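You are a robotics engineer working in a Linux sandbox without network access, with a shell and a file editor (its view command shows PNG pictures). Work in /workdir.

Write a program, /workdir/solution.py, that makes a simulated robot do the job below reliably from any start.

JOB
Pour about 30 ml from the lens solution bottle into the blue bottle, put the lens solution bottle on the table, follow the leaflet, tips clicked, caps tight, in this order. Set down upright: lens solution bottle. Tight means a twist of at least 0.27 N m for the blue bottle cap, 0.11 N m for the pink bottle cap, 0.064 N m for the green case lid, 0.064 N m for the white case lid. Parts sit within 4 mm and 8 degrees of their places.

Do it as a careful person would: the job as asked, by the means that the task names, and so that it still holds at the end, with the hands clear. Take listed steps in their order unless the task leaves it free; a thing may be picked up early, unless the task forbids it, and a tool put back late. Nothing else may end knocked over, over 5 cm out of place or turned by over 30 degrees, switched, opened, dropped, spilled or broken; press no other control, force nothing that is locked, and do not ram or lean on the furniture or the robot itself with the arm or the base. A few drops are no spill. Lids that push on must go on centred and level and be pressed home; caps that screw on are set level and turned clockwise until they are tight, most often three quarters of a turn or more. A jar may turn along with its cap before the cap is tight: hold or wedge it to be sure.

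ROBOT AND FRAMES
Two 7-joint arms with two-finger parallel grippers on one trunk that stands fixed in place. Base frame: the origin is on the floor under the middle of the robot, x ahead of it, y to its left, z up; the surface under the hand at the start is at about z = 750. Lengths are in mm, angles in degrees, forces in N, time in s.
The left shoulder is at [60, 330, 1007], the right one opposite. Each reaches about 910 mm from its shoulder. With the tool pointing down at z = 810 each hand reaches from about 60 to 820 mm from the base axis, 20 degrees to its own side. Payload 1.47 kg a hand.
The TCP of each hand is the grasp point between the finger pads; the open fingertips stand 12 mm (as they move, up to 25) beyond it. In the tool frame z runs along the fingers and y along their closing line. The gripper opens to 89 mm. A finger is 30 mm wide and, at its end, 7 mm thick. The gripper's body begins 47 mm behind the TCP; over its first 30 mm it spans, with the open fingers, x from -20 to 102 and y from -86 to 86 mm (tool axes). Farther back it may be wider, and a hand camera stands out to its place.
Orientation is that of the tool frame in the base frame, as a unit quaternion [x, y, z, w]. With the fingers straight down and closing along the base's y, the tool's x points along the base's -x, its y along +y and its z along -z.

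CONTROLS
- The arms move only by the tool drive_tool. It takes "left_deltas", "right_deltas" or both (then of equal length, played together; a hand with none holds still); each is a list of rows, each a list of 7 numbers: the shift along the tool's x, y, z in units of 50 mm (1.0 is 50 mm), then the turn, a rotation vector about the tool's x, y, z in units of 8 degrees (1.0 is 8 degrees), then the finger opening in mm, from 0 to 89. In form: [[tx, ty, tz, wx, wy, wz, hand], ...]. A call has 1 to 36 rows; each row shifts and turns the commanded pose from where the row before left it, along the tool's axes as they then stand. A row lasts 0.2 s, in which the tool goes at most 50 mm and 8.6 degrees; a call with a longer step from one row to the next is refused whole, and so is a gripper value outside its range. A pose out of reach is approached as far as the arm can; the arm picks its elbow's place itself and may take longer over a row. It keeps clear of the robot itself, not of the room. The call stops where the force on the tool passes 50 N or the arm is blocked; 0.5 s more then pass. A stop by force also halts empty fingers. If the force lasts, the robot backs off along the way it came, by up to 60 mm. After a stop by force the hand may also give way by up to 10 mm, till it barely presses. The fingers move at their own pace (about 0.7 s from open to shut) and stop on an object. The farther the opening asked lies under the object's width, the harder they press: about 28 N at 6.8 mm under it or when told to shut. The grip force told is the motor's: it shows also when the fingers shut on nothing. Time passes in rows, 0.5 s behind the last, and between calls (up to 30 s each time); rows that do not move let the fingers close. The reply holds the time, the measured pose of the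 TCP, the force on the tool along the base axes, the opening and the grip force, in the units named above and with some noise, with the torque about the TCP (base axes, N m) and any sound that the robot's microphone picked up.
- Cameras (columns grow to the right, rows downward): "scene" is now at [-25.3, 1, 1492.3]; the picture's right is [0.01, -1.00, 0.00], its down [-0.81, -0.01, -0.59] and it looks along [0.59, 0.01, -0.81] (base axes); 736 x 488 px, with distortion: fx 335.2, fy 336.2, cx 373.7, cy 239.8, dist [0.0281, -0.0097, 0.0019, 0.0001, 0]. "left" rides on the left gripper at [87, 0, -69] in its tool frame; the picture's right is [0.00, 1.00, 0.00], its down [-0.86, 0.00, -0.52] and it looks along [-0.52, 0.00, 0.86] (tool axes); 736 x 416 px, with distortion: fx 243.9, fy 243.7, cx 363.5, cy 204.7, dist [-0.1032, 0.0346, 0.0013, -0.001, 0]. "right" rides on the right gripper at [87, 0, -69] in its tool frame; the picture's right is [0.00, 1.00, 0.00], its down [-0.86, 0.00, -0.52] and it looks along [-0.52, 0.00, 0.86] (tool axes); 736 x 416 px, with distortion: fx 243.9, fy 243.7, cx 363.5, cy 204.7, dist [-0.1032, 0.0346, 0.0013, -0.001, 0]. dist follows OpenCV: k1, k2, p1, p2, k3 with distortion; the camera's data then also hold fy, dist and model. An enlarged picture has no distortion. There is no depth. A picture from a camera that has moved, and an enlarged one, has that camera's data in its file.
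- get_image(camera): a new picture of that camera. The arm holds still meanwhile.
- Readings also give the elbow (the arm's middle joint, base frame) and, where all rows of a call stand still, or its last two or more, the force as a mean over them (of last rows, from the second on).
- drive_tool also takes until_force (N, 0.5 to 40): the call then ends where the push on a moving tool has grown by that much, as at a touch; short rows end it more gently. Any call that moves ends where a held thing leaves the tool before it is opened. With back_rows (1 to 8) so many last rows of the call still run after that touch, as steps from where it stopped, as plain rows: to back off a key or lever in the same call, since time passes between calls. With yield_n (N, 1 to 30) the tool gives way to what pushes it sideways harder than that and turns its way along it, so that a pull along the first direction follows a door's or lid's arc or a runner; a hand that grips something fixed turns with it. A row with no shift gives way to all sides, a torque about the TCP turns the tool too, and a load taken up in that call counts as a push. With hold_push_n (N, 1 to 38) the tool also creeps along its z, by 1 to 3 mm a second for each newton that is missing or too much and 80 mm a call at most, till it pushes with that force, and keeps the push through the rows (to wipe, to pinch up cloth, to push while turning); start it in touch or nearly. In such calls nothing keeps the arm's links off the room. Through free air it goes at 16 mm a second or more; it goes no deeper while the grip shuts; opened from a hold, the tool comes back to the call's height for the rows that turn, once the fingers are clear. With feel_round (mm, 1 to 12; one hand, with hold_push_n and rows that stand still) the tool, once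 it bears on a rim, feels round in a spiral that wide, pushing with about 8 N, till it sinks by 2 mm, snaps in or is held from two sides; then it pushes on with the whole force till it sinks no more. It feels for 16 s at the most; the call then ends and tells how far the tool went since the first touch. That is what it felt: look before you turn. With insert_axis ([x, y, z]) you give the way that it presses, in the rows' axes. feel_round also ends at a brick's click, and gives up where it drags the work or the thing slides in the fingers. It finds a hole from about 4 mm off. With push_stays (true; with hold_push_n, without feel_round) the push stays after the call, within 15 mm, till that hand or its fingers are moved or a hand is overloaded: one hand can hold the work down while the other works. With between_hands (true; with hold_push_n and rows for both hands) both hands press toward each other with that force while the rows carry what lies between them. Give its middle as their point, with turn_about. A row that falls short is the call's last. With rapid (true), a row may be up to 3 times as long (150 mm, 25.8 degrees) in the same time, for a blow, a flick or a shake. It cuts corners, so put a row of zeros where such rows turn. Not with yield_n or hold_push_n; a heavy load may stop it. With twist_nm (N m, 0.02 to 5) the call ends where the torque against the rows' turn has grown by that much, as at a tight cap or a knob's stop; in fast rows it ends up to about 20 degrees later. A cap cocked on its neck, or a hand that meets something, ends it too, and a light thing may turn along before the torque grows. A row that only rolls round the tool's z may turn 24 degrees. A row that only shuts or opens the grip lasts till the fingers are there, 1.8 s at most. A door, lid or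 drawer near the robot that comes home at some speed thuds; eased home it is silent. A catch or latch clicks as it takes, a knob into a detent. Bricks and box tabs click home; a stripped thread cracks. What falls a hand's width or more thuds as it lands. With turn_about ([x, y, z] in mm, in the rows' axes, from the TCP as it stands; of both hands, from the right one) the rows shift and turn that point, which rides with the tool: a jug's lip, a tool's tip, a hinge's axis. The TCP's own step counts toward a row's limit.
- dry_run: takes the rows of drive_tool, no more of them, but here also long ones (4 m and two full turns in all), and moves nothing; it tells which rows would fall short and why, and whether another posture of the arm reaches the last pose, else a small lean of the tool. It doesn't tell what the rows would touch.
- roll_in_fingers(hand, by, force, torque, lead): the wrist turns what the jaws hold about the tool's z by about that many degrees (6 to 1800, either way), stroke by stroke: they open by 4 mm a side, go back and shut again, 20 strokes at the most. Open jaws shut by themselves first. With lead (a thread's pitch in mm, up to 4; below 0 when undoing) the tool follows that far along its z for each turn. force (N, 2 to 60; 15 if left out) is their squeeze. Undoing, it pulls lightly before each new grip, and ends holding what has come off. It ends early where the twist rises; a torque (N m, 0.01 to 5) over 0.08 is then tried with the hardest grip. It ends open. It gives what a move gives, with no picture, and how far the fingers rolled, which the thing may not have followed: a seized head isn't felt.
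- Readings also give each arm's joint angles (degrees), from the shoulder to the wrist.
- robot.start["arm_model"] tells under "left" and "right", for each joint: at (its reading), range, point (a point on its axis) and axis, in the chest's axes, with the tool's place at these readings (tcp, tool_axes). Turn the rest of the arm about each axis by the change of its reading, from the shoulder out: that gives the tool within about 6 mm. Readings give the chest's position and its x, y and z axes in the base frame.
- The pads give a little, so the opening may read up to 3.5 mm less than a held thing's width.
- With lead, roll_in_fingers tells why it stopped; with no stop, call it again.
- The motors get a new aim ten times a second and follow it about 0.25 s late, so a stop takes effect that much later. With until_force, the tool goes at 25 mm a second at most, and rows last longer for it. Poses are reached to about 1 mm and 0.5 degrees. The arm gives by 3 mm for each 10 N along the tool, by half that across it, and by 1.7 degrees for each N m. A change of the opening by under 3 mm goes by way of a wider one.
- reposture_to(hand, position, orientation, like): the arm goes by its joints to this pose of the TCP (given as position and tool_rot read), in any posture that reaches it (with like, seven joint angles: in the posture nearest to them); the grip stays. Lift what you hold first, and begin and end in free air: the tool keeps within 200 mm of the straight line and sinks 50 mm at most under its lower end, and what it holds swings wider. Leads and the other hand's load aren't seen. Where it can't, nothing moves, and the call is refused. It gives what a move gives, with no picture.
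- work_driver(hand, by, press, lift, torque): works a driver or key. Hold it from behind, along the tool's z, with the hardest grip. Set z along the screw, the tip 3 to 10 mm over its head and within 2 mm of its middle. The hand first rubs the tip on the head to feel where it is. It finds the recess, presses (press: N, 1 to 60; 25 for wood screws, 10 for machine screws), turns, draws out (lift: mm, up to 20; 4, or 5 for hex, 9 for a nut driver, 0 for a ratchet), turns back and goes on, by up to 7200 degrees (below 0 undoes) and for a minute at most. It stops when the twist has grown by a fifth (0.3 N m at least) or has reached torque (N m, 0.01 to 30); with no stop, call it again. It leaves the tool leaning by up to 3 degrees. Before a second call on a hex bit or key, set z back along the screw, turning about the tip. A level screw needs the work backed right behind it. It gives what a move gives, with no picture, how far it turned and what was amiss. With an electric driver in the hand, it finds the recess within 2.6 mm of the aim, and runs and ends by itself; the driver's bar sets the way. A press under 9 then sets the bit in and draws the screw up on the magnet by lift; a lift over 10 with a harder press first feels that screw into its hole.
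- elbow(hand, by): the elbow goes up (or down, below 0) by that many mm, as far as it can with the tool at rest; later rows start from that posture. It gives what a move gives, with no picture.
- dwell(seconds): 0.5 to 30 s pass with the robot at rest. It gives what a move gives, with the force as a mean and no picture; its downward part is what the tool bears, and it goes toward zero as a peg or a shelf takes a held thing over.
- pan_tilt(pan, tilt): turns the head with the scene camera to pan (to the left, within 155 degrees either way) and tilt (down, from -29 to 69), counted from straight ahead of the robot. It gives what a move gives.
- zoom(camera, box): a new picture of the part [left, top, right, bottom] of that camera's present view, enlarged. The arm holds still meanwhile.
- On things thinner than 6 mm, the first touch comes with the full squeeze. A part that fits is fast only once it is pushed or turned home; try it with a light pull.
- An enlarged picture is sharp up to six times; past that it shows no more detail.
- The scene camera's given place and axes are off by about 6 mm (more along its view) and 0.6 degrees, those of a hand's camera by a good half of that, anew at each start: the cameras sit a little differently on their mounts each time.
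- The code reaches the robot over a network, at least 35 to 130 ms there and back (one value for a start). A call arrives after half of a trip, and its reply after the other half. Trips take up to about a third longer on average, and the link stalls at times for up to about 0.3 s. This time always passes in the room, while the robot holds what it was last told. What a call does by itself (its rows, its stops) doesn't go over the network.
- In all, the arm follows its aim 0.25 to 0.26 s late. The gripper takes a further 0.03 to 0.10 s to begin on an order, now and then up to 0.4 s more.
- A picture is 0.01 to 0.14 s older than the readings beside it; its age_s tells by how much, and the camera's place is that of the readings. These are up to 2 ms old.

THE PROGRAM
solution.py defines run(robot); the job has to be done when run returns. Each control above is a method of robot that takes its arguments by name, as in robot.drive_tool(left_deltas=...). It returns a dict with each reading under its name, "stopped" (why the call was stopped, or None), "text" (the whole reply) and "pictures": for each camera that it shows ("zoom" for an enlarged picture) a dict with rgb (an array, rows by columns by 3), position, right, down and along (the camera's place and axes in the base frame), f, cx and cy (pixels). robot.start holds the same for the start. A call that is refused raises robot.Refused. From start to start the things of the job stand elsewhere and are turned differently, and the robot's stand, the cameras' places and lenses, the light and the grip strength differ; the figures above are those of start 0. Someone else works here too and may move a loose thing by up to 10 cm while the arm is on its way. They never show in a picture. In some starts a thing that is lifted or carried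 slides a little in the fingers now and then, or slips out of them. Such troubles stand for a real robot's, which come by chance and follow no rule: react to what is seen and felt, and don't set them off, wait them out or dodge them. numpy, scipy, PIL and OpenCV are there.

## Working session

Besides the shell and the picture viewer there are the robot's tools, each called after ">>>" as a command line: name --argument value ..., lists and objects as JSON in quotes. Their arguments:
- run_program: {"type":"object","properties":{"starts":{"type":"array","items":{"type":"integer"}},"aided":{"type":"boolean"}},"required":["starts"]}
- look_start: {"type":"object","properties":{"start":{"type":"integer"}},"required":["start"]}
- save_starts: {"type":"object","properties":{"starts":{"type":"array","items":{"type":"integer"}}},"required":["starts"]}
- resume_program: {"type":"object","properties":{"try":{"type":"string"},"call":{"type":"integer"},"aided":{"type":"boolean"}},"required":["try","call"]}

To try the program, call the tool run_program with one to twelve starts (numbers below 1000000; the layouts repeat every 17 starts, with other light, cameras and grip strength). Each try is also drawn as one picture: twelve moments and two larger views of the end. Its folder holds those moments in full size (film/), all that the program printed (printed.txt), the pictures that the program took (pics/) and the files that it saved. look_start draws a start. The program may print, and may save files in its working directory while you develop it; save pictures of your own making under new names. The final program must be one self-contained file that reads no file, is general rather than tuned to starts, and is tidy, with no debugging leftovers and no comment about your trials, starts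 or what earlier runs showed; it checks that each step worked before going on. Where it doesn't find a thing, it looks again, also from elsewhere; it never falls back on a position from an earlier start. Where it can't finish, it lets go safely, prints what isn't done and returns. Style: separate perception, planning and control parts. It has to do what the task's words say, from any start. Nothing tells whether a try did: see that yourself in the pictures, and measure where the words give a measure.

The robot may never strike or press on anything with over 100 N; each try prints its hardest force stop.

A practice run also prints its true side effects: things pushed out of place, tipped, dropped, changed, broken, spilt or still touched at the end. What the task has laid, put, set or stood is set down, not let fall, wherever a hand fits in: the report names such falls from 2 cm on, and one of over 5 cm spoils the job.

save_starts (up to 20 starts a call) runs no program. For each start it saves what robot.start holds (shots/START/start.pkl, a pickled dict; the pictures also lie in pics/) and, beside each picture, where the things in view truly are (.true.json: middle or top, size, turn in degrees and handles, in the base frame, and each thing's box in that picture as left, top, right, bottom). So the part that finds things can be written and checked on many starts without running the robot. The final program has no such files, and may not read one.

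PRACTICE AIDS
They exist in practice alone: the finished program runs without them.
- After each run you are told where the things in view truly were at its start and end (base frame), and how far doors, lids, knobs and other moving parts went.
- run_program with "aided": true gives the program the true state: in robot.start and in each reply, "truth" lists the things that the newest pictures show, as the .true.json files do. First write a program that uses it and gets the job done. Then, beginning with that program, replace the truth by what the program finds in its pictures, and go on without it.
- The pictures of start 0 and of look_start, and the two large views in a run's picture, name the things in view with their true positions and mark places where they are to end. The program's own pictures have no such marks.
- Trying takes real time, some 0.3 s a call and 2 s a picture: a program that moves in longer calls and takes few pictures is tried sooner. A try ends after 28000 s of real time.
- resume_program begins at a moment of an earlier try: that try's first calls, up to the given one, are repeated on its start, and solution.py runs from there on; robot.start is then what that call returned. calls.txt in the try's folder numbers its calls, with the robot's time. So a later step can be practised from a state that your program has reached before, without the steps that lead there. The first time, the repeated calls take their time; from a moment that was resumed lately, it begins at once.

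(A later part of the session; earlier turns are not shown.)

View /workdir/pics/t.png

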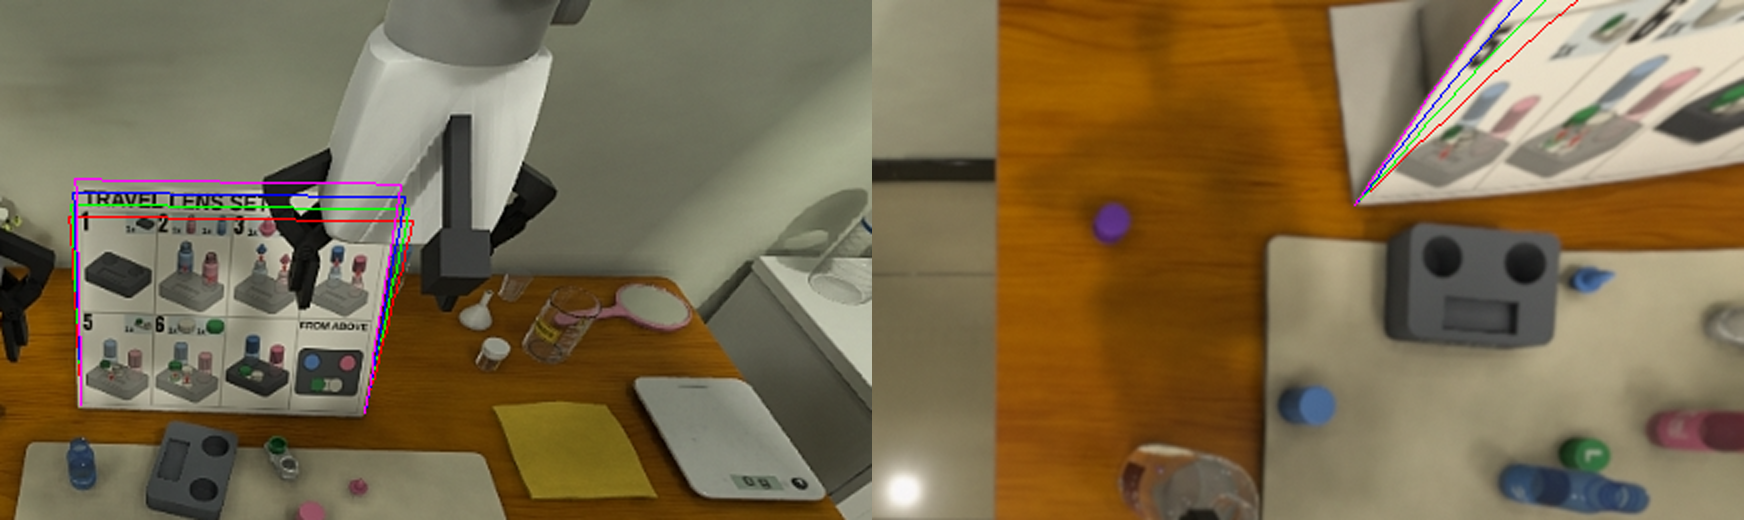

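```bash
cd /workdir && ls . src dev && wc -l src/*.py && cat src/a_geometry.py src/a_parts.py
```

```text
.:
dev
pics
runs
shots
show_truth.py
solution.py
src
start0

dev:
cams.pk
dbg.py
env.py
kin.py
layouts.py
lib0.py
lib1.py
mimic.py
mont.py
ortho.py
pk.py
probe.sh
t1.py
t2.py
t3.py
t4.py
t5.py

src:
a_geometry.py
a_parts.py
b_fit.py
b_survey.py
d_arm.py
  134 src/a_geometry.py
  121 src/a_parts.py
  263 src/b_fit.py
  137 src/b_survey.py
  131 src/d_arm.py
  786 total
"""Fill the blue travel bottle and put the travel lens set together.

Lengths are in mm and angles in degrees, in the robot's base frame.
The file has four parts: geometry, perception, planning and control.
"""
import copy
import itertools
import math
from dataclasses import dataclass, field, replace

import cv2
import numpy as np
from scipy import ndimage
from scipy.spatial.transform import Rotation

# =============================================================================
# Geometry: frames, the hand and the parts
# =============================================================================

UP = np.array([0.0, 0.0, 1.0])
TOOL_DOWN = np.diag([1.0, -1.0, -1.0])
SHOULDER = {"left": np.array([60.0, 330.0, 1007.0]), "right": np.array([60.0, -330.0, 1007.0])}
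SIDE = {"left": 1.0, "right": -1.0}


def vec(*values):
    return np.array(values, float)


def unit(v):
    return v / np.maximum(np.linalg.norm(v, axis=-1, keepdims=True), 1e-9)


def rot_z(angle):
    c, s = math.cos(math.radians(angle)), math.sin(math.radians(angle))
    return np.array([[c, -s, 0.0], [s, c, 0.0], [0.0, 0.0, 1.0]])


def rot_y(angle):
    c, s = math.cos(math.radians(angle)), math.sin(math.radians(angle))
    return np.array([[c, 0.0, s], [0.0, 1.0, 0.0], [-s, 0.0, c]])


def rot_about(rotation_vector):
    return Rotation.from_rotvec(rotation_vector, degrees=True).as_matrix()


def turn_between(first, second):
    """Rotation vector, in the axes of the first frame, that takes it to the second."""
    return Rotation.from_matrix(first.T @ second).as_rotvec(degrees=True)


def bearing(angle):
    return rot_z(angle)[:, 0]


def azimuth(v):
    return math.degrees(math.atan2(v[1], v[0]))


def wrap(angle, about=0.0):
    return (angle - about + 180.0) % 360.0 - 180.0 + about


def at_height(point, z):
    return vec(point[0], point[1], z)


def flat_distance(a, b):
    return math.hypot(a[0] - b[0], a[1] - b[1])


@dataclass(frozen=True)
class Pose:
    """A pose of the TCP with the fingers' closing line level.

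    heading: azimuth of the side of the hand that carries the camera.
    tilt: how far the fingers swing from straight down toward that side.
    """
    p: np.ndarray
    heading: float
    tilt: float = 0.0

    @property
    def R(self):
        return rot_z(self.heading) @ rot_y(-self.tilt) @ TOOL_DOWN

    def shifted(self, shift):
        return replace(self, p=self.p + shift)

    def raised(self, rise):
        return self.shifted(rise * UP)

    def at_height(self, z):
        return replace(self, p=at_height(self.p, z))

    def backed(self, distance):
        return self.shifted(-distance * self.R[:, 2])

    def turned(self, angle):
        return replace(self, heading=self.heading + angle)

    def toward(self, other, share):
        return Pose(self.p + share * (other.p - self.p),
                    self.heading + share * (other.heading - self.heading),
                    self.tilt + share * (other.tilt - self.tilt))


def pose_with(tool_point, place, heading, tilt=0.0):
    """The pose that puts a point given in the tool frame at a place."""
    return Pose(place - Pose(place, heading, tilt).R @ tool_point, heading, tilt)


def finger_reach(width):
    """How far the fingertips stand beyond the TCP at this opening."""
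    return math.sqrt(55.0 ** 2 - (width / 2 - 9.0) ** 2) - 29.9


def hand_spheres(width):
    """Centres in the tool frame and radii of spheres that fill the hand and wrist."""
    tip, half = finger_reach(width), width / 2
    joint = vec(0, half + 13, tip - 45)
    knee = joint + vec(0, 32 - 0.107 * width, -18 - 0.19 * width)
    one_side = [(x, half + 3.75, tip - back, 3.75) for x in (-11.25, -4, 4, 11.25) for back in (3.75, 11, 19, 27, 36)]
    one_side += [(x, half + 9, tip - back, 5) for x in (-3, 3) for back in (14, 22, 30, 38)]
    one_side += [(*(joint + share * (knee - joint)), 9) for share in (0, 0.33, 0.67, 1)]
    one_side += [(*(knee + share * (vec(0, 42, -85) - knee)), 9) for share in (0.33, 0.67)]
    one_side += [(x, y, -55, 8) for x in (-14, 14) for y in (8, 25, 41)]
    one_side += [(x, 36, z, 14) for x in (-10, 10) for z in (-70, -90)]
    one_side += [(0, 12, -70, 23), (0, 20, -100, 29), (0, 14, -130, 35)]
    middle = [(0, 0, -165, 42), (0, 0, -200, 48), (0, 0, -245, 55),
              (-45, 0, -92, 16), (-45, 0, -110, 16), (91, 0, -84, 19), (70, 0, -100, 8), (50, 0, -115, 8)]
    spheres = np.array(one_side + [(x, -y, z, r) for x, y, z, r in one_side] + middle, float)
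    return spheres[:, :3], spheres[:, 3]


def circle(radius, z, x=0.0, y=0.0, count=48):
    angles = np.linspace(0, 2 * np.pi, count, endpoint=False)
    return np.column_stack([x + radius * np.cos(angles), y + radius * np.sin(angles), np.full(count, z)])


def rounded_box(length, width, corner, z, y=0.0):
    outline = circle(corner, z) @ rot_z(3.75).T
    return outline + np.sign(outline) * (length / 2 - corner, width / 2 - corner, 0) + (0, y, 0)


def turned(*profile, x=0.0):
    """A convex solid of revolution, given as (radius, height) pairs."""
    return np.vstack([circle(radius, z, x) for radius, z in profile])


@dataclass(frozen=True, eq=False)
class Shape:
    """A part in its own frame: origin in the middle of its foot, z along its axis.

    solids: the corners of convex pieces that make up its silhouette.
    marks: closed lines on top, each with the paint inside it (None: the part's own).
    columns: upright cylinders (x, y, radius, top) that cover it.
    rests: other ways in which it can lie, each as (tilt, height of its middle).
    """
    solids: tuple
    height: float
    radius: float
    columns: tuple
    marks: tuple = ()
    rests: tuple = ()
    round: bool = True


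WELLS = {"blue": vec(-38, 22, 4), "pink": vec(38, 22, 4)}
SLOT = vec(0, -27, 21)
CUPS = {"green": vec(-19, 0, 0), "white": vec(19, 0, 0)}
BOARD_THICKNESS = 8.0
LEAFLET_LEAN = 18.0

BOARD = Shape((rounded_box(330, 640, 12, 0),), 0.0, 360.0, (), round=False)
LEAFLET_FOOT = Shape((), 0.0, 210.0, (), round=False)
CADDY = Shape(
    solids=(np.vstack([rounded_box(136, 100, 14, z) for z in (0, 28)]),), height=28.0, radius=68.0,
    columns=tuple((x, y, 27, 28) for x in (-44, -15, 15, 44) for y in (-26, 0, 26)), round=False,
    marks=(*((circle(18.7, 28, *well[:2]), "hollow") for well in WELLS.values()),
           (rounded_box(69.2, 29.2, 0.3, 28, SLOT[1]), "hollow")))
CASE = Shape(
    solids=(np.vstack([rounded_box(68, 28, 8, z) for z in (0, 6)]),
            *(turned((12.5, 6), (12.5, 18), x=cup[0]) for cup in CUPS.values())),
    height=18.0, radius=34.0, columns=((-20, 0, 16.5, 18), (0, 0, 15, 18), (20, 0, 16.5, 18)), round=False,
    marks=((circle(12.5, 18, -19), "green"), (circle(9.65, 18, -19), "green cup"),
           (circle(12.5, 18, 19), "white"), (circle(9.65, 18, 19), "white cup")))
BOTTLE = Shape(
    solids=(turned((16, 0), (18, 2.6), (18, 52), (15.8, 58), (12, 62)), turned((12, 62), (12, 76))),
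    height=76.0, radius=18.0, columns=((0, 0, 18, 60), (0, 0, 13.5, 76)), rests=((90, 18),))
TIP = Shape(
    solids=(turned((7.5, 0), (9.9, 2.7), (9.9, 7.4)), turned((12, 7.4), (12, 9.3)),
            turned((5.9, 9.3), (5.9, 17), (3.8, 21), (2, 23.6), (0.8, 24))),
    height=24.0, radius=12.0, columns=((0, 0, 12, 10), (0, 0, 6, 24)), rests=((124, 8.5), (70, 12.5)))
CAP = Shape((turned((16.6, 0), (16.6, 32.3), (15.3, 34)),), 34.0, 16.0, ((0, 0, 16.6, 34),), rests=((90, 16.5), (180, 17)))
LID = Shape((turned((15.5, 0), (15.5, 12), (14.6, 13)),), 13.0, 15.5, ((0, 0, 15.5, 13),),
            marks=((circle(15.4, 12.4), None),), rests=((90, 15.5), (180, 6.5)))
LENS_BOTTLE = Shape(
    solids=(turned((31, 0), (33.5, 3), (33.5, 113), (30, 122), (22, 129), (11, 132)), turned((11, 132), (11, 157))),
    height=157.0, radius=33.5, columns=((0, 0, 34, 128), (0, 0, 14, 157)))

PARTS = {
    "caddy": (CADDY, "dark"), "case": (CASE, "green"), "lens bottle": (LENS_BOTTLE, "clear"),
    "blue cap": (CAP, "blue"), "pink cap": (CAP, "pink"),
    "blue tip": (TIP, "blue"), "pink tip": (TIP, "pink"),
    "green lid": (LID, "green"), "white lid": (LID, "white"),
    "blue bottle": (BOTTLE, "blue"), "pink bottle": (BOTTLE, "pink"),
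}


@dataclass(frozen=True, eq=False)
class Thing:
    """A part at a pose; match tells how much of its outline a picture bore out."""
    name: str
    shape: Shape
    paint: str
    p: np.ndarray
    R: np.ndarray = field(default_factory=lambda: np.eye(3))
    match: float = 0.0

    @staticmethod
    def named(name, p, R=np.eye(3)):
        return Thing(name, *PARTS[name], np.array(p, float), R)

    @property
    def yaw(self):
        return azimuth(self.R[:, 0])

    @property
    def lean(self):
        return math.degrees(math.acos(np.clip(self.R[2, 2], -1, 1)))

    @property
    def middle(self):
        return self.at(self.shape.height / 2 * UP)

    @property
    def top(self):
        return self.at(self.shape.height * UP)

    def at(self, local):
        return self.p + local @ self.R.T

    def moved(self, shift, turn=(0, 0, 0)):
        """Shifted, and turned about its middle by a rotation vector."""
        spin = rot_about(turn)
        return replace(self, p=self.middle + shift + spin @ (self.p - self.middle), R=spin @ self.R)

    def carried(self, p, R):
        """From a frame's own coordinates into those in which that frame has this pose."""
        return replace(self, p=p + R @ self.p, R=R @ self.R)

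    def seen_from(self, p, R):
        return replace(self, p=R.T @ (self.p - p), R=R.T @ self.R)
```

```bash
cd /workdir && cat src/b_fit.py
```

```text
# =============================================================================
# Perception: pictures, and models fitted to their edges
# =============================================================================

# Weights of red, green and blue (the board being 1, 1, 1) that make a paint's step about 1.
PAINTS = {
    "blue": vec(-1.0, -1.0, 2.0), "pink": vec(1.8, -3.0, 1.2), "green": vec(-1.5, 2.5, -1.0),
    "white": vec(0, 0, 3.0), "clear": vec(-0.5, 0, 4.5), "pale": vec(0, 0, 1.5),
    "dark": vec(-0.8, -0.8, -0.6), "hollow": vec(-2.0, -2.0, -2.0),
    "white cup": vec(-1.0, -1.0, -1.0), "green cup": vec(0, -4.0, 0),
}


@dataclass
class Camera:
    """What is known of a hand's camera: its colour cast and how it sits off its given place."""
    board_colour: np.ndarray = field(default_factory=lambda: np.ones(3))
    shift: np.ndarray = field(default_factory=lambda: np.zeros(3))
    twist: np.ndarray = field(default_factory=lambda: np.zeros(3))


class View:
    """A picture with its camera. Pixels that show the robot or a given thing count as unknown."""

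    def __init__(self, picture, camera, spheres=None):
        self.rgb, self.camera = picture["rgb"], camera
        self.given_eye = np.array(picture["position"], float)
        self.given_axes = np.array([picture[key] for key in ("right", "down", "along")], float)
        self.focal = vec(picture["f"], picture.get("fy", picture["f"]))
        self.centre = vec(picture["cx"], picture["cy"])
        self.distortion = np.array(picture.get("dist", np.zeros(5)), float)
        self.hidden = np.zeros(self.rgb.shape[:2], np.uint8)
        self.channels = {}
        if spheres is not None:
            self.hide_spheres(*spheres)

    @property
    def eye(self):
        return self.given_eye + self.camera.shift @ self.given_axes

    @property
    def axes(self):
        return rot_about(self.camera.twist).T @ self.given_axes

    def project(self, points):
        local = (points - self.eye) @ self.axes.T
        x, y = np.moveaxis(local[..., :2] / np.maximum(local[..., 2:], 1e-3), -1, 0)
        if self.distortion.any():
            k1, k2, p1, p2, k3 = self.distortion
            r2 = np.minimum(x * x + y * y, 9.0)
            gain = 1 + r2 * (k1 + r2 * (k2 + r2 * k3))
            x, y = (x * gain + 2 * p1 * x * y + p2 * (r2 + 2 * x * x),
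                    y * gain + 2 * p2 * x * y + p1 * (r2 + 2 * y * y))
        return np.clip(np.stack([x, y], -1) * self.focal + self.centre, -9999, 9999).astype(np.float32)

    def pixel_size(self, point):
        return float(self.axes[2] @ (point - self.eye)) / self.focal[0]

    def hide_spheres(self, centres, radii):
        height, width = self.hidden.shape
        pixels = np.mgrid[1.5:height:4, 1.5:width:4][::-1].transpose(1, 2, 0)
        matrix = np.array([[self.focal[0], 0, self.centre[0]], [0, self.focal[1], self.centre[1]], [0, 0, 1]])
        flat = cv2.undistortPoints(pixels.reshape(-1, 1, 2), matrix, self.distortion)[:, 0]
        rays = unit(np.column_stack([flat, np.ones(len(flat))])) @ self.axes
        offsets = centres - self.eye
        distances = np.linalg.norm(offsets, axis=1)
        outside = distances > radii + 12
        margin = 1.5 if self.camera.shift.any() else 6.0
        limits = np.sqrt(distances[outside] ** 2 - (radii[outside] + margin) ** 2)
        covered = (rays @ offsets[outside].T > limits).any(axis=1).reshape(pixels.shape[:2])
        self.hidden |= cv2.resize(covered.astype(np.uint8), (width, height), interpolation=cv2.INTER_NEAREST)

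    def without(self, things, margin=2.0):
        other = copy.copy(self)
        other.hidden, other.channels = self.hidden.copy(), {}
        for thing in things:
            size = self.pixel_size(thing.middle)
            if size * self.focal[0] > thing.shape.height:
                for solid in thing.shape.solids:
                    hull = cv2.convexHull(self.project(thing.at(solid))).astype(np.int32)
                    cv2.fillConvexPoly(other.hidden, hull, 1)
                    cv2.polylines(other.hidden, [hull], True, 1, max(1, int(2 * margin / size)))
        return other

    def sample(self, points, paint=None):
        """The colours, or one paint's strength, seen at points (a 2D array of them); NaN where unknown."""
        if paint not in self.channels:
            image = cv2.GaussianBlur(self.rgb.astype(np.float32), (0, 0), 0.7) / self.camera.board_colour
            if paint in ("blue", "pink", "green"):
                image /= 0.15 + image.mean(axis=2, keepdims=True)
            image = (image if paint is None else image @ PAINTS[paint]).astype(np.float32)
            image[self.hidden > 0] = np.nan
            self.channels[paint] = image
        return cv2.remap(self.channels[paint], self.project(points), None, cv2.INTER_LINEAR,
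                         borderMode=cv2.BORDER_CONSTANT, borderValue=(np.nan,) * 3)


def points_along(loop, eye, spacing):
    """Evenly spaced points on a convex loop, with outward normals square to the line of sight."""
    sides = np.roll(loop, -1, axis=0) - loop
    lengths = np.linalg.norm(np.cross(sides, unit(loop - eye)), axis=1) + 1e-9
    ends = np.cumsum(lengths)
    count = max(8, round(ends[-1] / spacing))
    stations = (np.arange(count) + 0.5) * ends[-1] / count
    index = np.searchsorted(ends, stations)
    points = loop[index] + sides[index] * (1 - (ends[index] - stations) / lengths[index])[:, None]
    normals = unit(np.cross(sides[index], points - eye))
    return points, normals * np.sign(np.sum(normals * (points - loop.mean(axis=0)), axis=1))[:, None]


def silhouette(solids, eye, spacing):
    """Points and normals on the outline of a union of convex solids."""
    along = unit(np.vstack(solids).mean(axis=0) - eye)
    across = np.linalg.svd(along[None])[2][1:]

    def flat(points):
        return ((points - eye) @ across.T / ((points - eye) @ along)[:, None] * 1000).astype(np.float32)

    loops = [solid[cv2.convexHull(flat(solid), returnPoints=False)[:, 0]] for solid in solids]
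    found = []
    for loop in loops:
        points, normals = points_along(loop, eye, spacing)
        keep = np.ones(len(points), bool)
        for other in loops:
            if other is not loop:
                hull = flat(other)
                keep &= [cv2.pointPolygonTest(hull, (float(u), float(v)), False) < 0 for u, v in flat(points + normals)]
        found.append((points[keep], normals[keep]))
    return np.vstack([points for points, _ in found]), np.vstack([normals for _, normals in found])


def edges_of(thing, view, density=1.0):
    """The edges that a thing would show: (points, outward normals, paint inside)."""
    shape, eye = thing.shape, view.eye
    spacing = shape.radius / 14 / density
    if shape is LEAFLET_FOOT:
        points = thing.at(np.linspace((0, -205, 0), (0, 205, 0), 42))
        return [(points, np.tile(-thing.R[:, 0], (len(points), 1)), thing.paint)]
    edges = []
    if shape is not CASE and (thing.paint != "white" or thing.lean > 45):
        points, normals = silhouette([thing.at(solid) for solid in shape.solids], eye, spacing)
        keep = points[:, 2] > thing.top[2] - 1 if shape is CADDY else np.ones(len(points), bool)
        edges.append((points[keep], normals[keep], thing.paint))
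    if thing.lean <= 45:
        for loop, paint in shape.marks:
            if paint or thing.paint == "white":
                edges.append((*points_along(thing.at(loop), eye, min(spacing, 2.5 / density)), paint or "white"))
    return [edge for edge in edges if len(edge[0])]


def square_grid(reach, step):
    line = np.arange(-math.floor(reach / step), math.floor(reach / step) + 1) * step
    grid = np.array([(x, y, 0.0) for x in line for y in line])
    return grid[np.linalg.norm(grid, axis=1) <= reach]


def search(guesses, views, reach, step):
    """The guess and the level shift at which the edges stand out most."""
    shifts = square_grid(reach, step)
    best, best_score = guesses[0], -np.inf
    for guess in guesses:
        total, seen, count = np.zeros(len(shifts)), np.zeros(len(shifts)), 0
        for view in views:
            gap = max(0.8 * step, 1.2 * view.pixel_size(guess.middle))
            for points, normals, paint in edges_of(guess, view, 0.5):
                placed = points + shifts[:, None]
                steps = view.sample(placed - gap * normals, paint) - view.sample(placed + gap * normals, paint)
                total += np.nansum(np.clip(steps, -0.2, 0.6), axis=1)
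                seen += np.isfinite(steps).sum(axis=1)
                count += len(points)
        scores = total / (seen + 0.25 * count + 1)
        if scores.max() > best_score:
            best, best_score = guess.moved(shifts[scores.argmax()]), scores.max()
    return replace(best, match=best_score / 0.48)


def measure_edges(thing, view, reach):
    """Points and normals of the edges in view, how far out each really lies, and how clear it is."""
    pixel = view.pixel_size(thing.middle)
    step = max(0.5 * pixel, 0.1)
    half = max(2, round(max(0.35, 1.3 * pixel) / step))
    span = math.ceil(max(reach, 2 * pixel) / step) + half + 1
    offsets = np.arange(-span, span + 1) * step
    found = [(np.zeros((0, 3)), np.zeros((0, 3)), np.zeros(0), np.zeros(0))]
    for points, normals, paint in edges_of(thing, view):
        profiles = view.sample(points[:, None] + offsets[:, None] * normals[:, None], paint)
        known = np.isfinite(profiles).all(axis=1)
        kernel = np.concatenate([np.ones(half), [0], -np.ones(half)]) / half
        steps = ndimage.correlate1d(profiles[known], kernel, axis=1, mode="nearest")
        nearness = np.exp(-0.5 * (offsets / offsets[-1]) ** 2) * (np.abs(offsets) < offsets[-half - 1])
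        peak = np.clip((steps * nearness).argmax(axis=1), 1, len(offsets) - 2)
        before, at, after = (steps[np.arange(len(peak)), peak + k] for k in (-1, 0, 1))
        fine = np.clip(0.5 * (after - before) / np.maximum(2 * at - before - after, 1e-6), -1, 1)
        found.append((points[known], normals[known], offsets[peak] + fine * step, np.clip(at / 0.3, 0, 1)))
    return [np.concatenate(column) for column in zip(*found)]


def robust_solve(jacobian, misses, weights, scale, spreads, so_far):
    """Least squares that ignores outliers and keeps each unknown within about its spread."""
    change = np.zeros(jacobian.shape[1])
    prior = np.diag((0.5 / np.asarray(spreads, float)) ** 2)
    for _ in range(4):
        weighted = jacobian.T * weights ** 2 / (1 + ((misses - jacobian @ change) / scale) ** 2) ** 2
        change = np.linalg.solve(weighted @ jacobian + prior, weighted @ misses - prior @ so_far)
    return change


def motion_jacobian(points, normals, pivot):
    """How edges move out with a shift (mm) and a turn about a pivot (degrees)."""
    return np.hstack([normals, np.radians(np.cross(points - pivot, normals))])


def freedoms(shifts=(), turns=(), shift_spread=20.0, turn_spread=20.0):
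    """Allowed motions, each a row of shift and turn that is scaled to its likely size."""
    rows = [[*(shift_spread * np.asarray(axis)), 0, 0, 0] for axis in shifts]
    return np.array(rows + [[0, 0, 0, *(turn_spread * np.asarray(axis))] for axis in turns], float)


def refine(thing, views, motions=None, reach=2.5):
    """Fits a thing's pose to the edges near its outline; by default it stays on its support."""
    if motions is None:
        motions = freedoms(np.eye(3)[:2], [] if thing.shape.round and thing.lean < 5 else [UP])
    so_far, match = np.zeros(len(motions)), 0.0
    for share in (1.0, 1.0, 0.6, 0.4, 0.4):
        columns = zip(*(measure_edges(thing, view, share * reach) for view in views))
        points, normals, misses, weights = (np.concatenate(column) for column in columns)
        if len(points) < 10:
            return replace(thing, match=0.0)
        close = max(0.6, 0.7 * np.mean([view.pixel_size(thing.middle) for view in views]))
        match = np.mean(weights * (np.abs(misses) < close))
        jacobian = motion_jacobian(points, normals, thing.middle) @ motions.T
        change = robust_solve(jacobian, misses, weights, max(close, 0.6 * share * reach), np.ones(len(motions)), so_far)
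        so_far += change
        thing = thing.moved(*(change @ motions).reshape(2, 3))
    return replace(thing, match=match)


def calibrate(camera, views, caddy):
    """Finds how a camera sits on its hand from views of the caddy; returns the caddy."""
    own = np.eye(6)[[0, 1, 2, 5]]
    spreads = [30, 30, 3, 30, 3, 3, 3, 0.4, 0.4, 0.4]
    found = [refine(search([caddy.moved(0, (0, 0, turn)) for turn in (-3, 0, 3)], [view], 12, 1.5), [view])
             for view in views]
    so_far = np.concatenate([np.zeros(4), camera.shift, camera.twist])
    for turn in range(6):
        rows, all_misses, all_weights = [], [], []
        for view, alone in zip(views, found):
            points, normals, misses, weights = measure_edges(caddy if turn else alone, view, 1.2)
            if not turn:
                modelled = caddy.at((points - alone.p) @ alone.R)
                misses = misses + np.sum((points - modelled) * normals, axis=1)
            by_camera = motion_jacobian(points, normals, view.eye).reshape(-1, 2, 3) @ view.given_axes.T
            rows.append(np.hstack([motion_jacobian(points, normals, caddy.middle) @ own.T, -by_camera.reshape(-1, 6)]))
            all_misses.append(misses)
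            all_weights.append(weights)
        change = robust_solve(np.vstack(rows), np.concatenate(all_misses), np.concatenate(all_weights),
                              0.5 if turn else 20.0, spreads, so_far)
        so_far += change
        caddy = caddy.moved(change[:3], change[3] * UP)
        camera.shift, camera.twist = so_far[4:7].copy(), so_far[7:].copy()
    return refine(caddy, views)
```

```bash
cd /workdir && cat src/b_survey.py src/d_arm.py
```

```text
# =============================================================================
# Perception: what stands where
# =============================================================================

TABLE_HEIGHT = 750.0
MAP_STEP = 4.0
MAP = np.dstack([*np.mgrid[190:760:MAP_STEP, -640:660:MAP_STEP], np.zeros((143, 325))])


@dataclass
class World:
    """The board, the leaflet behind it, the bare table top and the things last seen."""
    board: Thing
    leaflet: Thing
    on_table: np.ndarray = None
    bare: np.ndarray = None
    things: dict = field(default_factory=dict)

    @property
    def table_height(self):
        return self.board.p[2] - BOARD_THICKNESS

    def inside_board(self, points):
        """How far points lie inside the board's edge."""
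        return np.min((165, 320) - np.abs((points - self.board.p) @ self.board.R)[..., :2], axis=-1)

    def before_leaflet(self, points):
        return (self.leaflet.p - points) @ self.leaflet.R[:, 0]

    def support(self, point):
        return self.board.p[2] if self.inside_board(point) > 0 else self.table_height

    def inside_bare_table(self, point):
        cell = np.clip(np.round((point - MAP[0, 0])[:2] / MAP_STEP).astype(int), 0, np.array(self.bare.shape) - 1)
        return self.bare[tuple(cell)]

    def others(self, *names):
        return [thing for name, thing in self.things.items() if name not in names]


def board_colour(views):
    """The usual colour of the pale things that lie in front of the robot."""
    middle = MAP[(np.abs(MAP[..., 0] - 440) < 150) & (np.abs(MAP[..., 1] + 40) < 260)] + TABLE_HEIGHT * UP
    pixels = np.vstack([cv2.remap(view.rgb, view.project(middle[None]), None, cv2.INTER_NEAREST)[0] for view in views])
    pale = pixels[pixels[:, 2] > 0.5 * pixels[:, 0]]
    return np.median(pale[pale[:, 1] > 0.6 * np.percentile(pale[:, 1], 80)], axis=0)


def find_workplace(views):
    """Finds the board, the leaflet's foot and the bare wood."""
    board = Thing("board", BOARD, "pale", vec(450, -40, TABLE_HEIGHT + BOARD_THICKNESS))
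    board = search([board.moved(0, turn * UP) for turn in range(-16, 17, 4)], views[1::2], 230, 14)
    board = refine(search([board.moved(0, turn * UP) for turn in range(-3, 4)], views, 20, 3), views, reach=5)
    foot = Thing("leaflet", LEAFLET_FOOT, "pale", at_height(board.at(vec(240, 0, 0)), TABLE_HEIGHT), board.R)
    behind = [view.without([board], 8) for view in views]
    guesses = [foot.moved(vec(0, side, 0), turn * UP) for turn in range(-24, 25, 2) for side in (-100, 0, 100)]
    foot = search(guesses, behind, 72, 6)
    world = World(board, foot)
    colours = np.array([view.sample(MAP + TABLE_HEIGHT * UP) for view in views])
    tints = colours[..., 1:] / (colours[..., :1] + 0.02)
    border = np.abs(world.inside_board(MAP) + 20) < 10
    wood = np.all(np.abs(tints - np.nanmedian(tints[:, border], axis=(0, 1))) < (0.09, 0.15), axis=-1)
    wood = ndimage.binary_closing(wood.any(axis=0))
    pieces = ndimage.label(ndimage.binary_opening(wood | (world.inside_board(MAP) > -12), iterations=3))[0]
    table = pieces == np.median(pieces[world.inside_board(MAP) > 0])
    hull = cv2.convexHull(np.argwhere(table)[:, ::-1].astype(np.int32))
    world.on_table = cv2.fillConvexPoly(np.zeros(table.shape, np.uint8), hull, 1) > 0
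    world.bare = MAP_STEP * ndimage.distance_transform_edt(wood & world.on_table)
    return world


def likeness(colours, paint):
    """How well colours fit a paint, from 0 to 1."""
    light = colours.mean(axis=-1)
    red, green, blue = np.moveaxis(colours, -1, 0) / (light + 0.05)
    cool = np.minimum(9 * (blue - red) - 0.2, 3.5 - 4 * np.abs(blue - red) - 5 * np.abs(red + blue - 2 * green))
    tests = {
        "blue": lambda: np.minimum(4 * (blue - green) - 0.4, 6 * (green - red)),
        "pink": lambda: np.minimum(5 * (0.6 * red + 0.4 * blue - green), np.minimum(1 + 3 * (red - blue), 6 * (blue - green))),
        "green": lambda: 5 * (green - np.maximum(red, blue)),
        "dark": lambda: np.minimum(cool, 6 * (0.8 - light)),
        "white": lambda: np.minimum(cool, 5 * (light - 0.7)),
        "clear": lambda: 3 * (blue - 0.3),
    }
    return np.clip(tests[paint](), 0, 1)


def blobs(views, paint, z, radius, allowed, count):
    """The places at a height where a paint stands out most from what lies round it, and by how much."""
    layers = np.sort([likeness(view.sample(MAP + z * UP), paint) for view in views], axis=0)
    known = np.isfinite(layers).sum(axis=0)
    fused = np.nan_to_num(np.take_along_axis(layers, (np.maximum(known - 1, 0) // 3)[None], axis=0)[0])
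    smooth = ndimage.gaussian_filter(fused, 0.4 * radius / MAP_STEP)
    ring = np.round(circle((1.5 * radius + 8) / MAP_STEP, 0, count=8)[:, :2]).astype(int)
    around = np.sort([np.roll(smooth, step, axis=(0, 1)) for step in ring], axis=0)[-3]
    strength = np.where(allowed, smooth - around, 0.0)
    peaks = (strength > 0.08) & (strength == ndimage.maximum_filter(strength, int(2 * radius / MAP_STEP) + 1))
    return sorted(zip(MAP[peaks], strength[peaks]), key=lambda blob: -blob[1])[:count]


def upright_guesses(name, place, world):
    """The part standing with its coloured piece at a place, turned every way that matters."""
    thing = Thing.named(name, at_height(place, world.support(place)))
    if thing.shape.round:
        return [thing]
    anchor = CUPS["green"] if thing.shape is CASE else np.zeros(3)
    return [replace(thing, p=thing.p - rot_z(yaw) @ anchor, R=rot_z(yaw)) for yaw in range(0, 360, 8)]


def lying_guesses(name, place, world):
    shape = PARTS[name][0]
    turns = [(rot_z(yaw) @ rot_y(tilt), height) for tilt, height in shape.rests
             for yaw in (range(0, 360, 15) if tilt < 180 else [0])]
    return [Thing.named(name, at_height(place, world.support(place) + height) - shape.height / 2 * R[:, 2], R)
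            for R, height in turns]


def find_part(name, views, world):
    """The best match for a part in wide views, away from the other things; None if there is none."""
    shape, paint = PARTS[name]
    allowed = world.on_table & (world.before_leaflet(MAP) > 10)
    allowed &= world.inside_board(MAP) > (-330 if shape is LENS_BOTTLE else -150)
    for other in world.others(name):
        for x, y, radius, _ in other.shape.columns:
            allowed &= np.linalg.norm((MAP - other.at(vec(x, y, 0)))[..., :2], axis=-1) > radius + 4
    radius = {CADDY: 48.0, CASE: 12.0}.get(shape, shape.radius)
    places = blobs(views, paint, world.board.p[2] + min(shape.height / 2, 20), radius, allowed, 6 if shape.round else 3)
    reach, step = max(8.0, 0.55 * radius), 2.0 + radius / 40
    found = [(search(upright_guesses(name, place, world), views, reach, step), strength) for place, strength in places]
    if shape.rests and all(thing.match < 0.6 for thing, _ in found):
        lying = [(search(lying_guesses(name, place, world), views, reach, step), strength) for place, strength in places[:3]]
        found += [(replace(thing, match=thing.match - 0.1), strength) for thing, strength in lying]
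    DBG.append([(int(t.lean), round(float(t.match), 2), round(float(b), 2)) for t, b in found])
    found = [(thing.match + 0.2 * strength, thing) for thing, strength in found if thing.match > 0.3]
    return refine(max(found, key=lambda entry: entry[0])[1], views, reach=4) if found else None


# =============================================================================
# Control: one arm
# =============================================================================

class Setback(Exception):
    """A step did not work out; the caller may look again and repeat it."""


class Arm:
    """Drives one arm along poses and keeps track of what it has been told."""

    MAX_ROWS = 36

    def __init__(self, robot, name):
        self.robot, self.name = robot, name
        self.read(robot.start)
        self.opening = min(89.0, self.width)
        roll = SIDE[name] * robot.start[name + "_joint angles"][6]
        self.aim = self.measured(azimuth(self.p - SHOULDER[name]) + roll)
        self.told_p, self.told_R, self.doubt = self.p, self.R, 0.5

    def read(self, reply):
        prefix = self.name + "_"
        self.reply = reply
        self.p = np.array(reply[prefix + "position"], float)
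        self.R = Rotation.from_quat(reply[prefix + "tool_rot"]).as_matrix()
        self.width = reply[prefix + "width"]
        self.force = np.array(reply.get(prefix + "mean force", reply[prefix + "wrist_force"]), float)
        self.moment = np.array(reply[prefix + "moment"], float)

    def measured(self, heading_near):
        heading = wrap(azimuth(self.R[:, 1]) + 90.0, heading_near)
        tilt = math.degrees(math.atan2(self.R[:, 2] @ bearing(heading), -self.R[2, 2]))
        return Pose(self.p, heading, tilt)

    def rows(self, path, speed, turn, opening, ease=True):
        """The rows that lead along a path of poses, gently at each leg's ends."""
        rows, last, p, R = [], self.aim, self.told_p, self.told_R
        last = replace(last, p=p)
        for goal in path:
            spin = abs(goal.heading - last.heading) + abs(goal.tilt - last.tilt)
            spin += np.linalg.norm(turn_between(R, last.R))
            count = max(1, math.ceil(max(np.linalg.norm(goal.p - last.p) / speed, spin / turn)))
            shares = np.ones(count)
            if ease and count > 1:
                shares = np.concatenate([[0.35], np.ones(count - 1), [0.5, 0.15]])
            for share in np.cumsum(shares) / shares.sum():
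                pose = last.toward(goal, share)
                rows.append([*(R.T @ (pose.p - p) / 50), *(turn_between(R, pose.R) / 8), opening])
                p, R = pose.p, pose.R
            last = goal
        return [[float(value) for value in row] for row in rows]

    def shortfall(self, path):
        """Why the arm could not follow this path, or None if it can."""
        rows = self.rows(path, 150.0, 30.0, self.opening, ease=False)
        if len(rows) > self.MAX_ROWS:
            rows = self.rows(path, 400.0, 80.0, self.opening, ease=False)
        text = self.robot.dry_run(**{self.name + "_deltas": rows})["text"]
        return None if "every row is in reach" in text else text

    def drive(self, rows, **options):
        """Plays rows; tells whether all of them ran."""
        for first in range(0, len(rows), self.MAX_ROWS):
            self.read(self.robot.drive_tool(**{self.name + "_deltas": rows[first:first + self.MAX_ROWS]}, **options))
            if self.reply["stopped"] or "out of reach" in self.reply["text"]:
                self.forget_aim()
                return False
        return True

    def complaint(self):
        short = [line for line in self.reply["text"].splitlines() if "out of reach" in line]
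        return self.reply["stopped"] or " ".join(short)

    def forget_aim(self):
        self.aim = self.measured(self.aim.heading)
        self.told_p, self.told_R, self.doubt = self.p, self.R, 4.0

    def follow(self, path, speed=40.0, turn=7.5, opening=None, ease=True, **options):
        """Moves along a path; tells whether it got to the end."""
        if opening is not None:
            self.opening = opening
        rows = self.rows(path, speed, turn, self.opening, ease)
        self.aim = path[-1]
        self.told_p, self.told_R = self.aim.p, self.aim.R
        if not self.drive(rows, **options):
            return False
        if np.linalg.norm(self.force) < 5.0:
            self.learn_aim(0.3 + (50 * np.linalg.norm(rows[-1][:3]) / 6) ** 2)
        return True

    def learn_aim(self, noise):
        """In free air the tool scatters about the commanded pose, which shows where that is."""
        gain = self.doubt / (self.doubt + noise)
        self.told_p = self.told_p + gain * (self.p - self.told_p)
        self.told_R = self.told_R @ rot_about(gain * turn_between(self.told_R, self.R))
        self.doubt = (1 - gain) * self.doubt + 0.02

    def move(self, *path, **options):
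        if not self.follow(list(path), **options):
            raise Setback(f"the {self.name} arm was held up: {self.complaint()}")

    def settle(self, pose, within=0.4, tries=6):
        """Repeats small corrections, as the joints stick and slip, till the tool is at the pose."""
        for attempt in range(tries):
            error = pose.p - self.p
            if np.linalg.norm(error[:2]) < within and abs(error[2]) < 1.0:
                return
            self.move(pose.shifted(np.clip(0.6 * error, -0.6, 0.6) * (attempt > 0)), speed=3.0)

    def touch(self, goal, force, speed=1.0):
        """Moves slowly toward a pose; tells whether something was met on the way."""
        start = self.aim
        if self.follow([goal], speed=speed, ease=False, until_force=force):
            return False
        if not self.reply["stopped"]:
            raise Setback(f"the {self.name} arm cannot reach")
        line = unit(goal.p - start.p)
        self.aim = replace(goal, p=start.p + line * (line @ (self.p - start.p)))
        self.told_p, self.told_R, self.doubt = self.aim.p, self.aim.R, 0.3
        return True

    def hold_still(self, count=3, **options):
        return self.drive([[0.0] * 6 + [float(self.opening)]] * count, **options)

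    def grip(self, opening):
        self.opening = opening
        self.hold_still(2)
        return self.width
```

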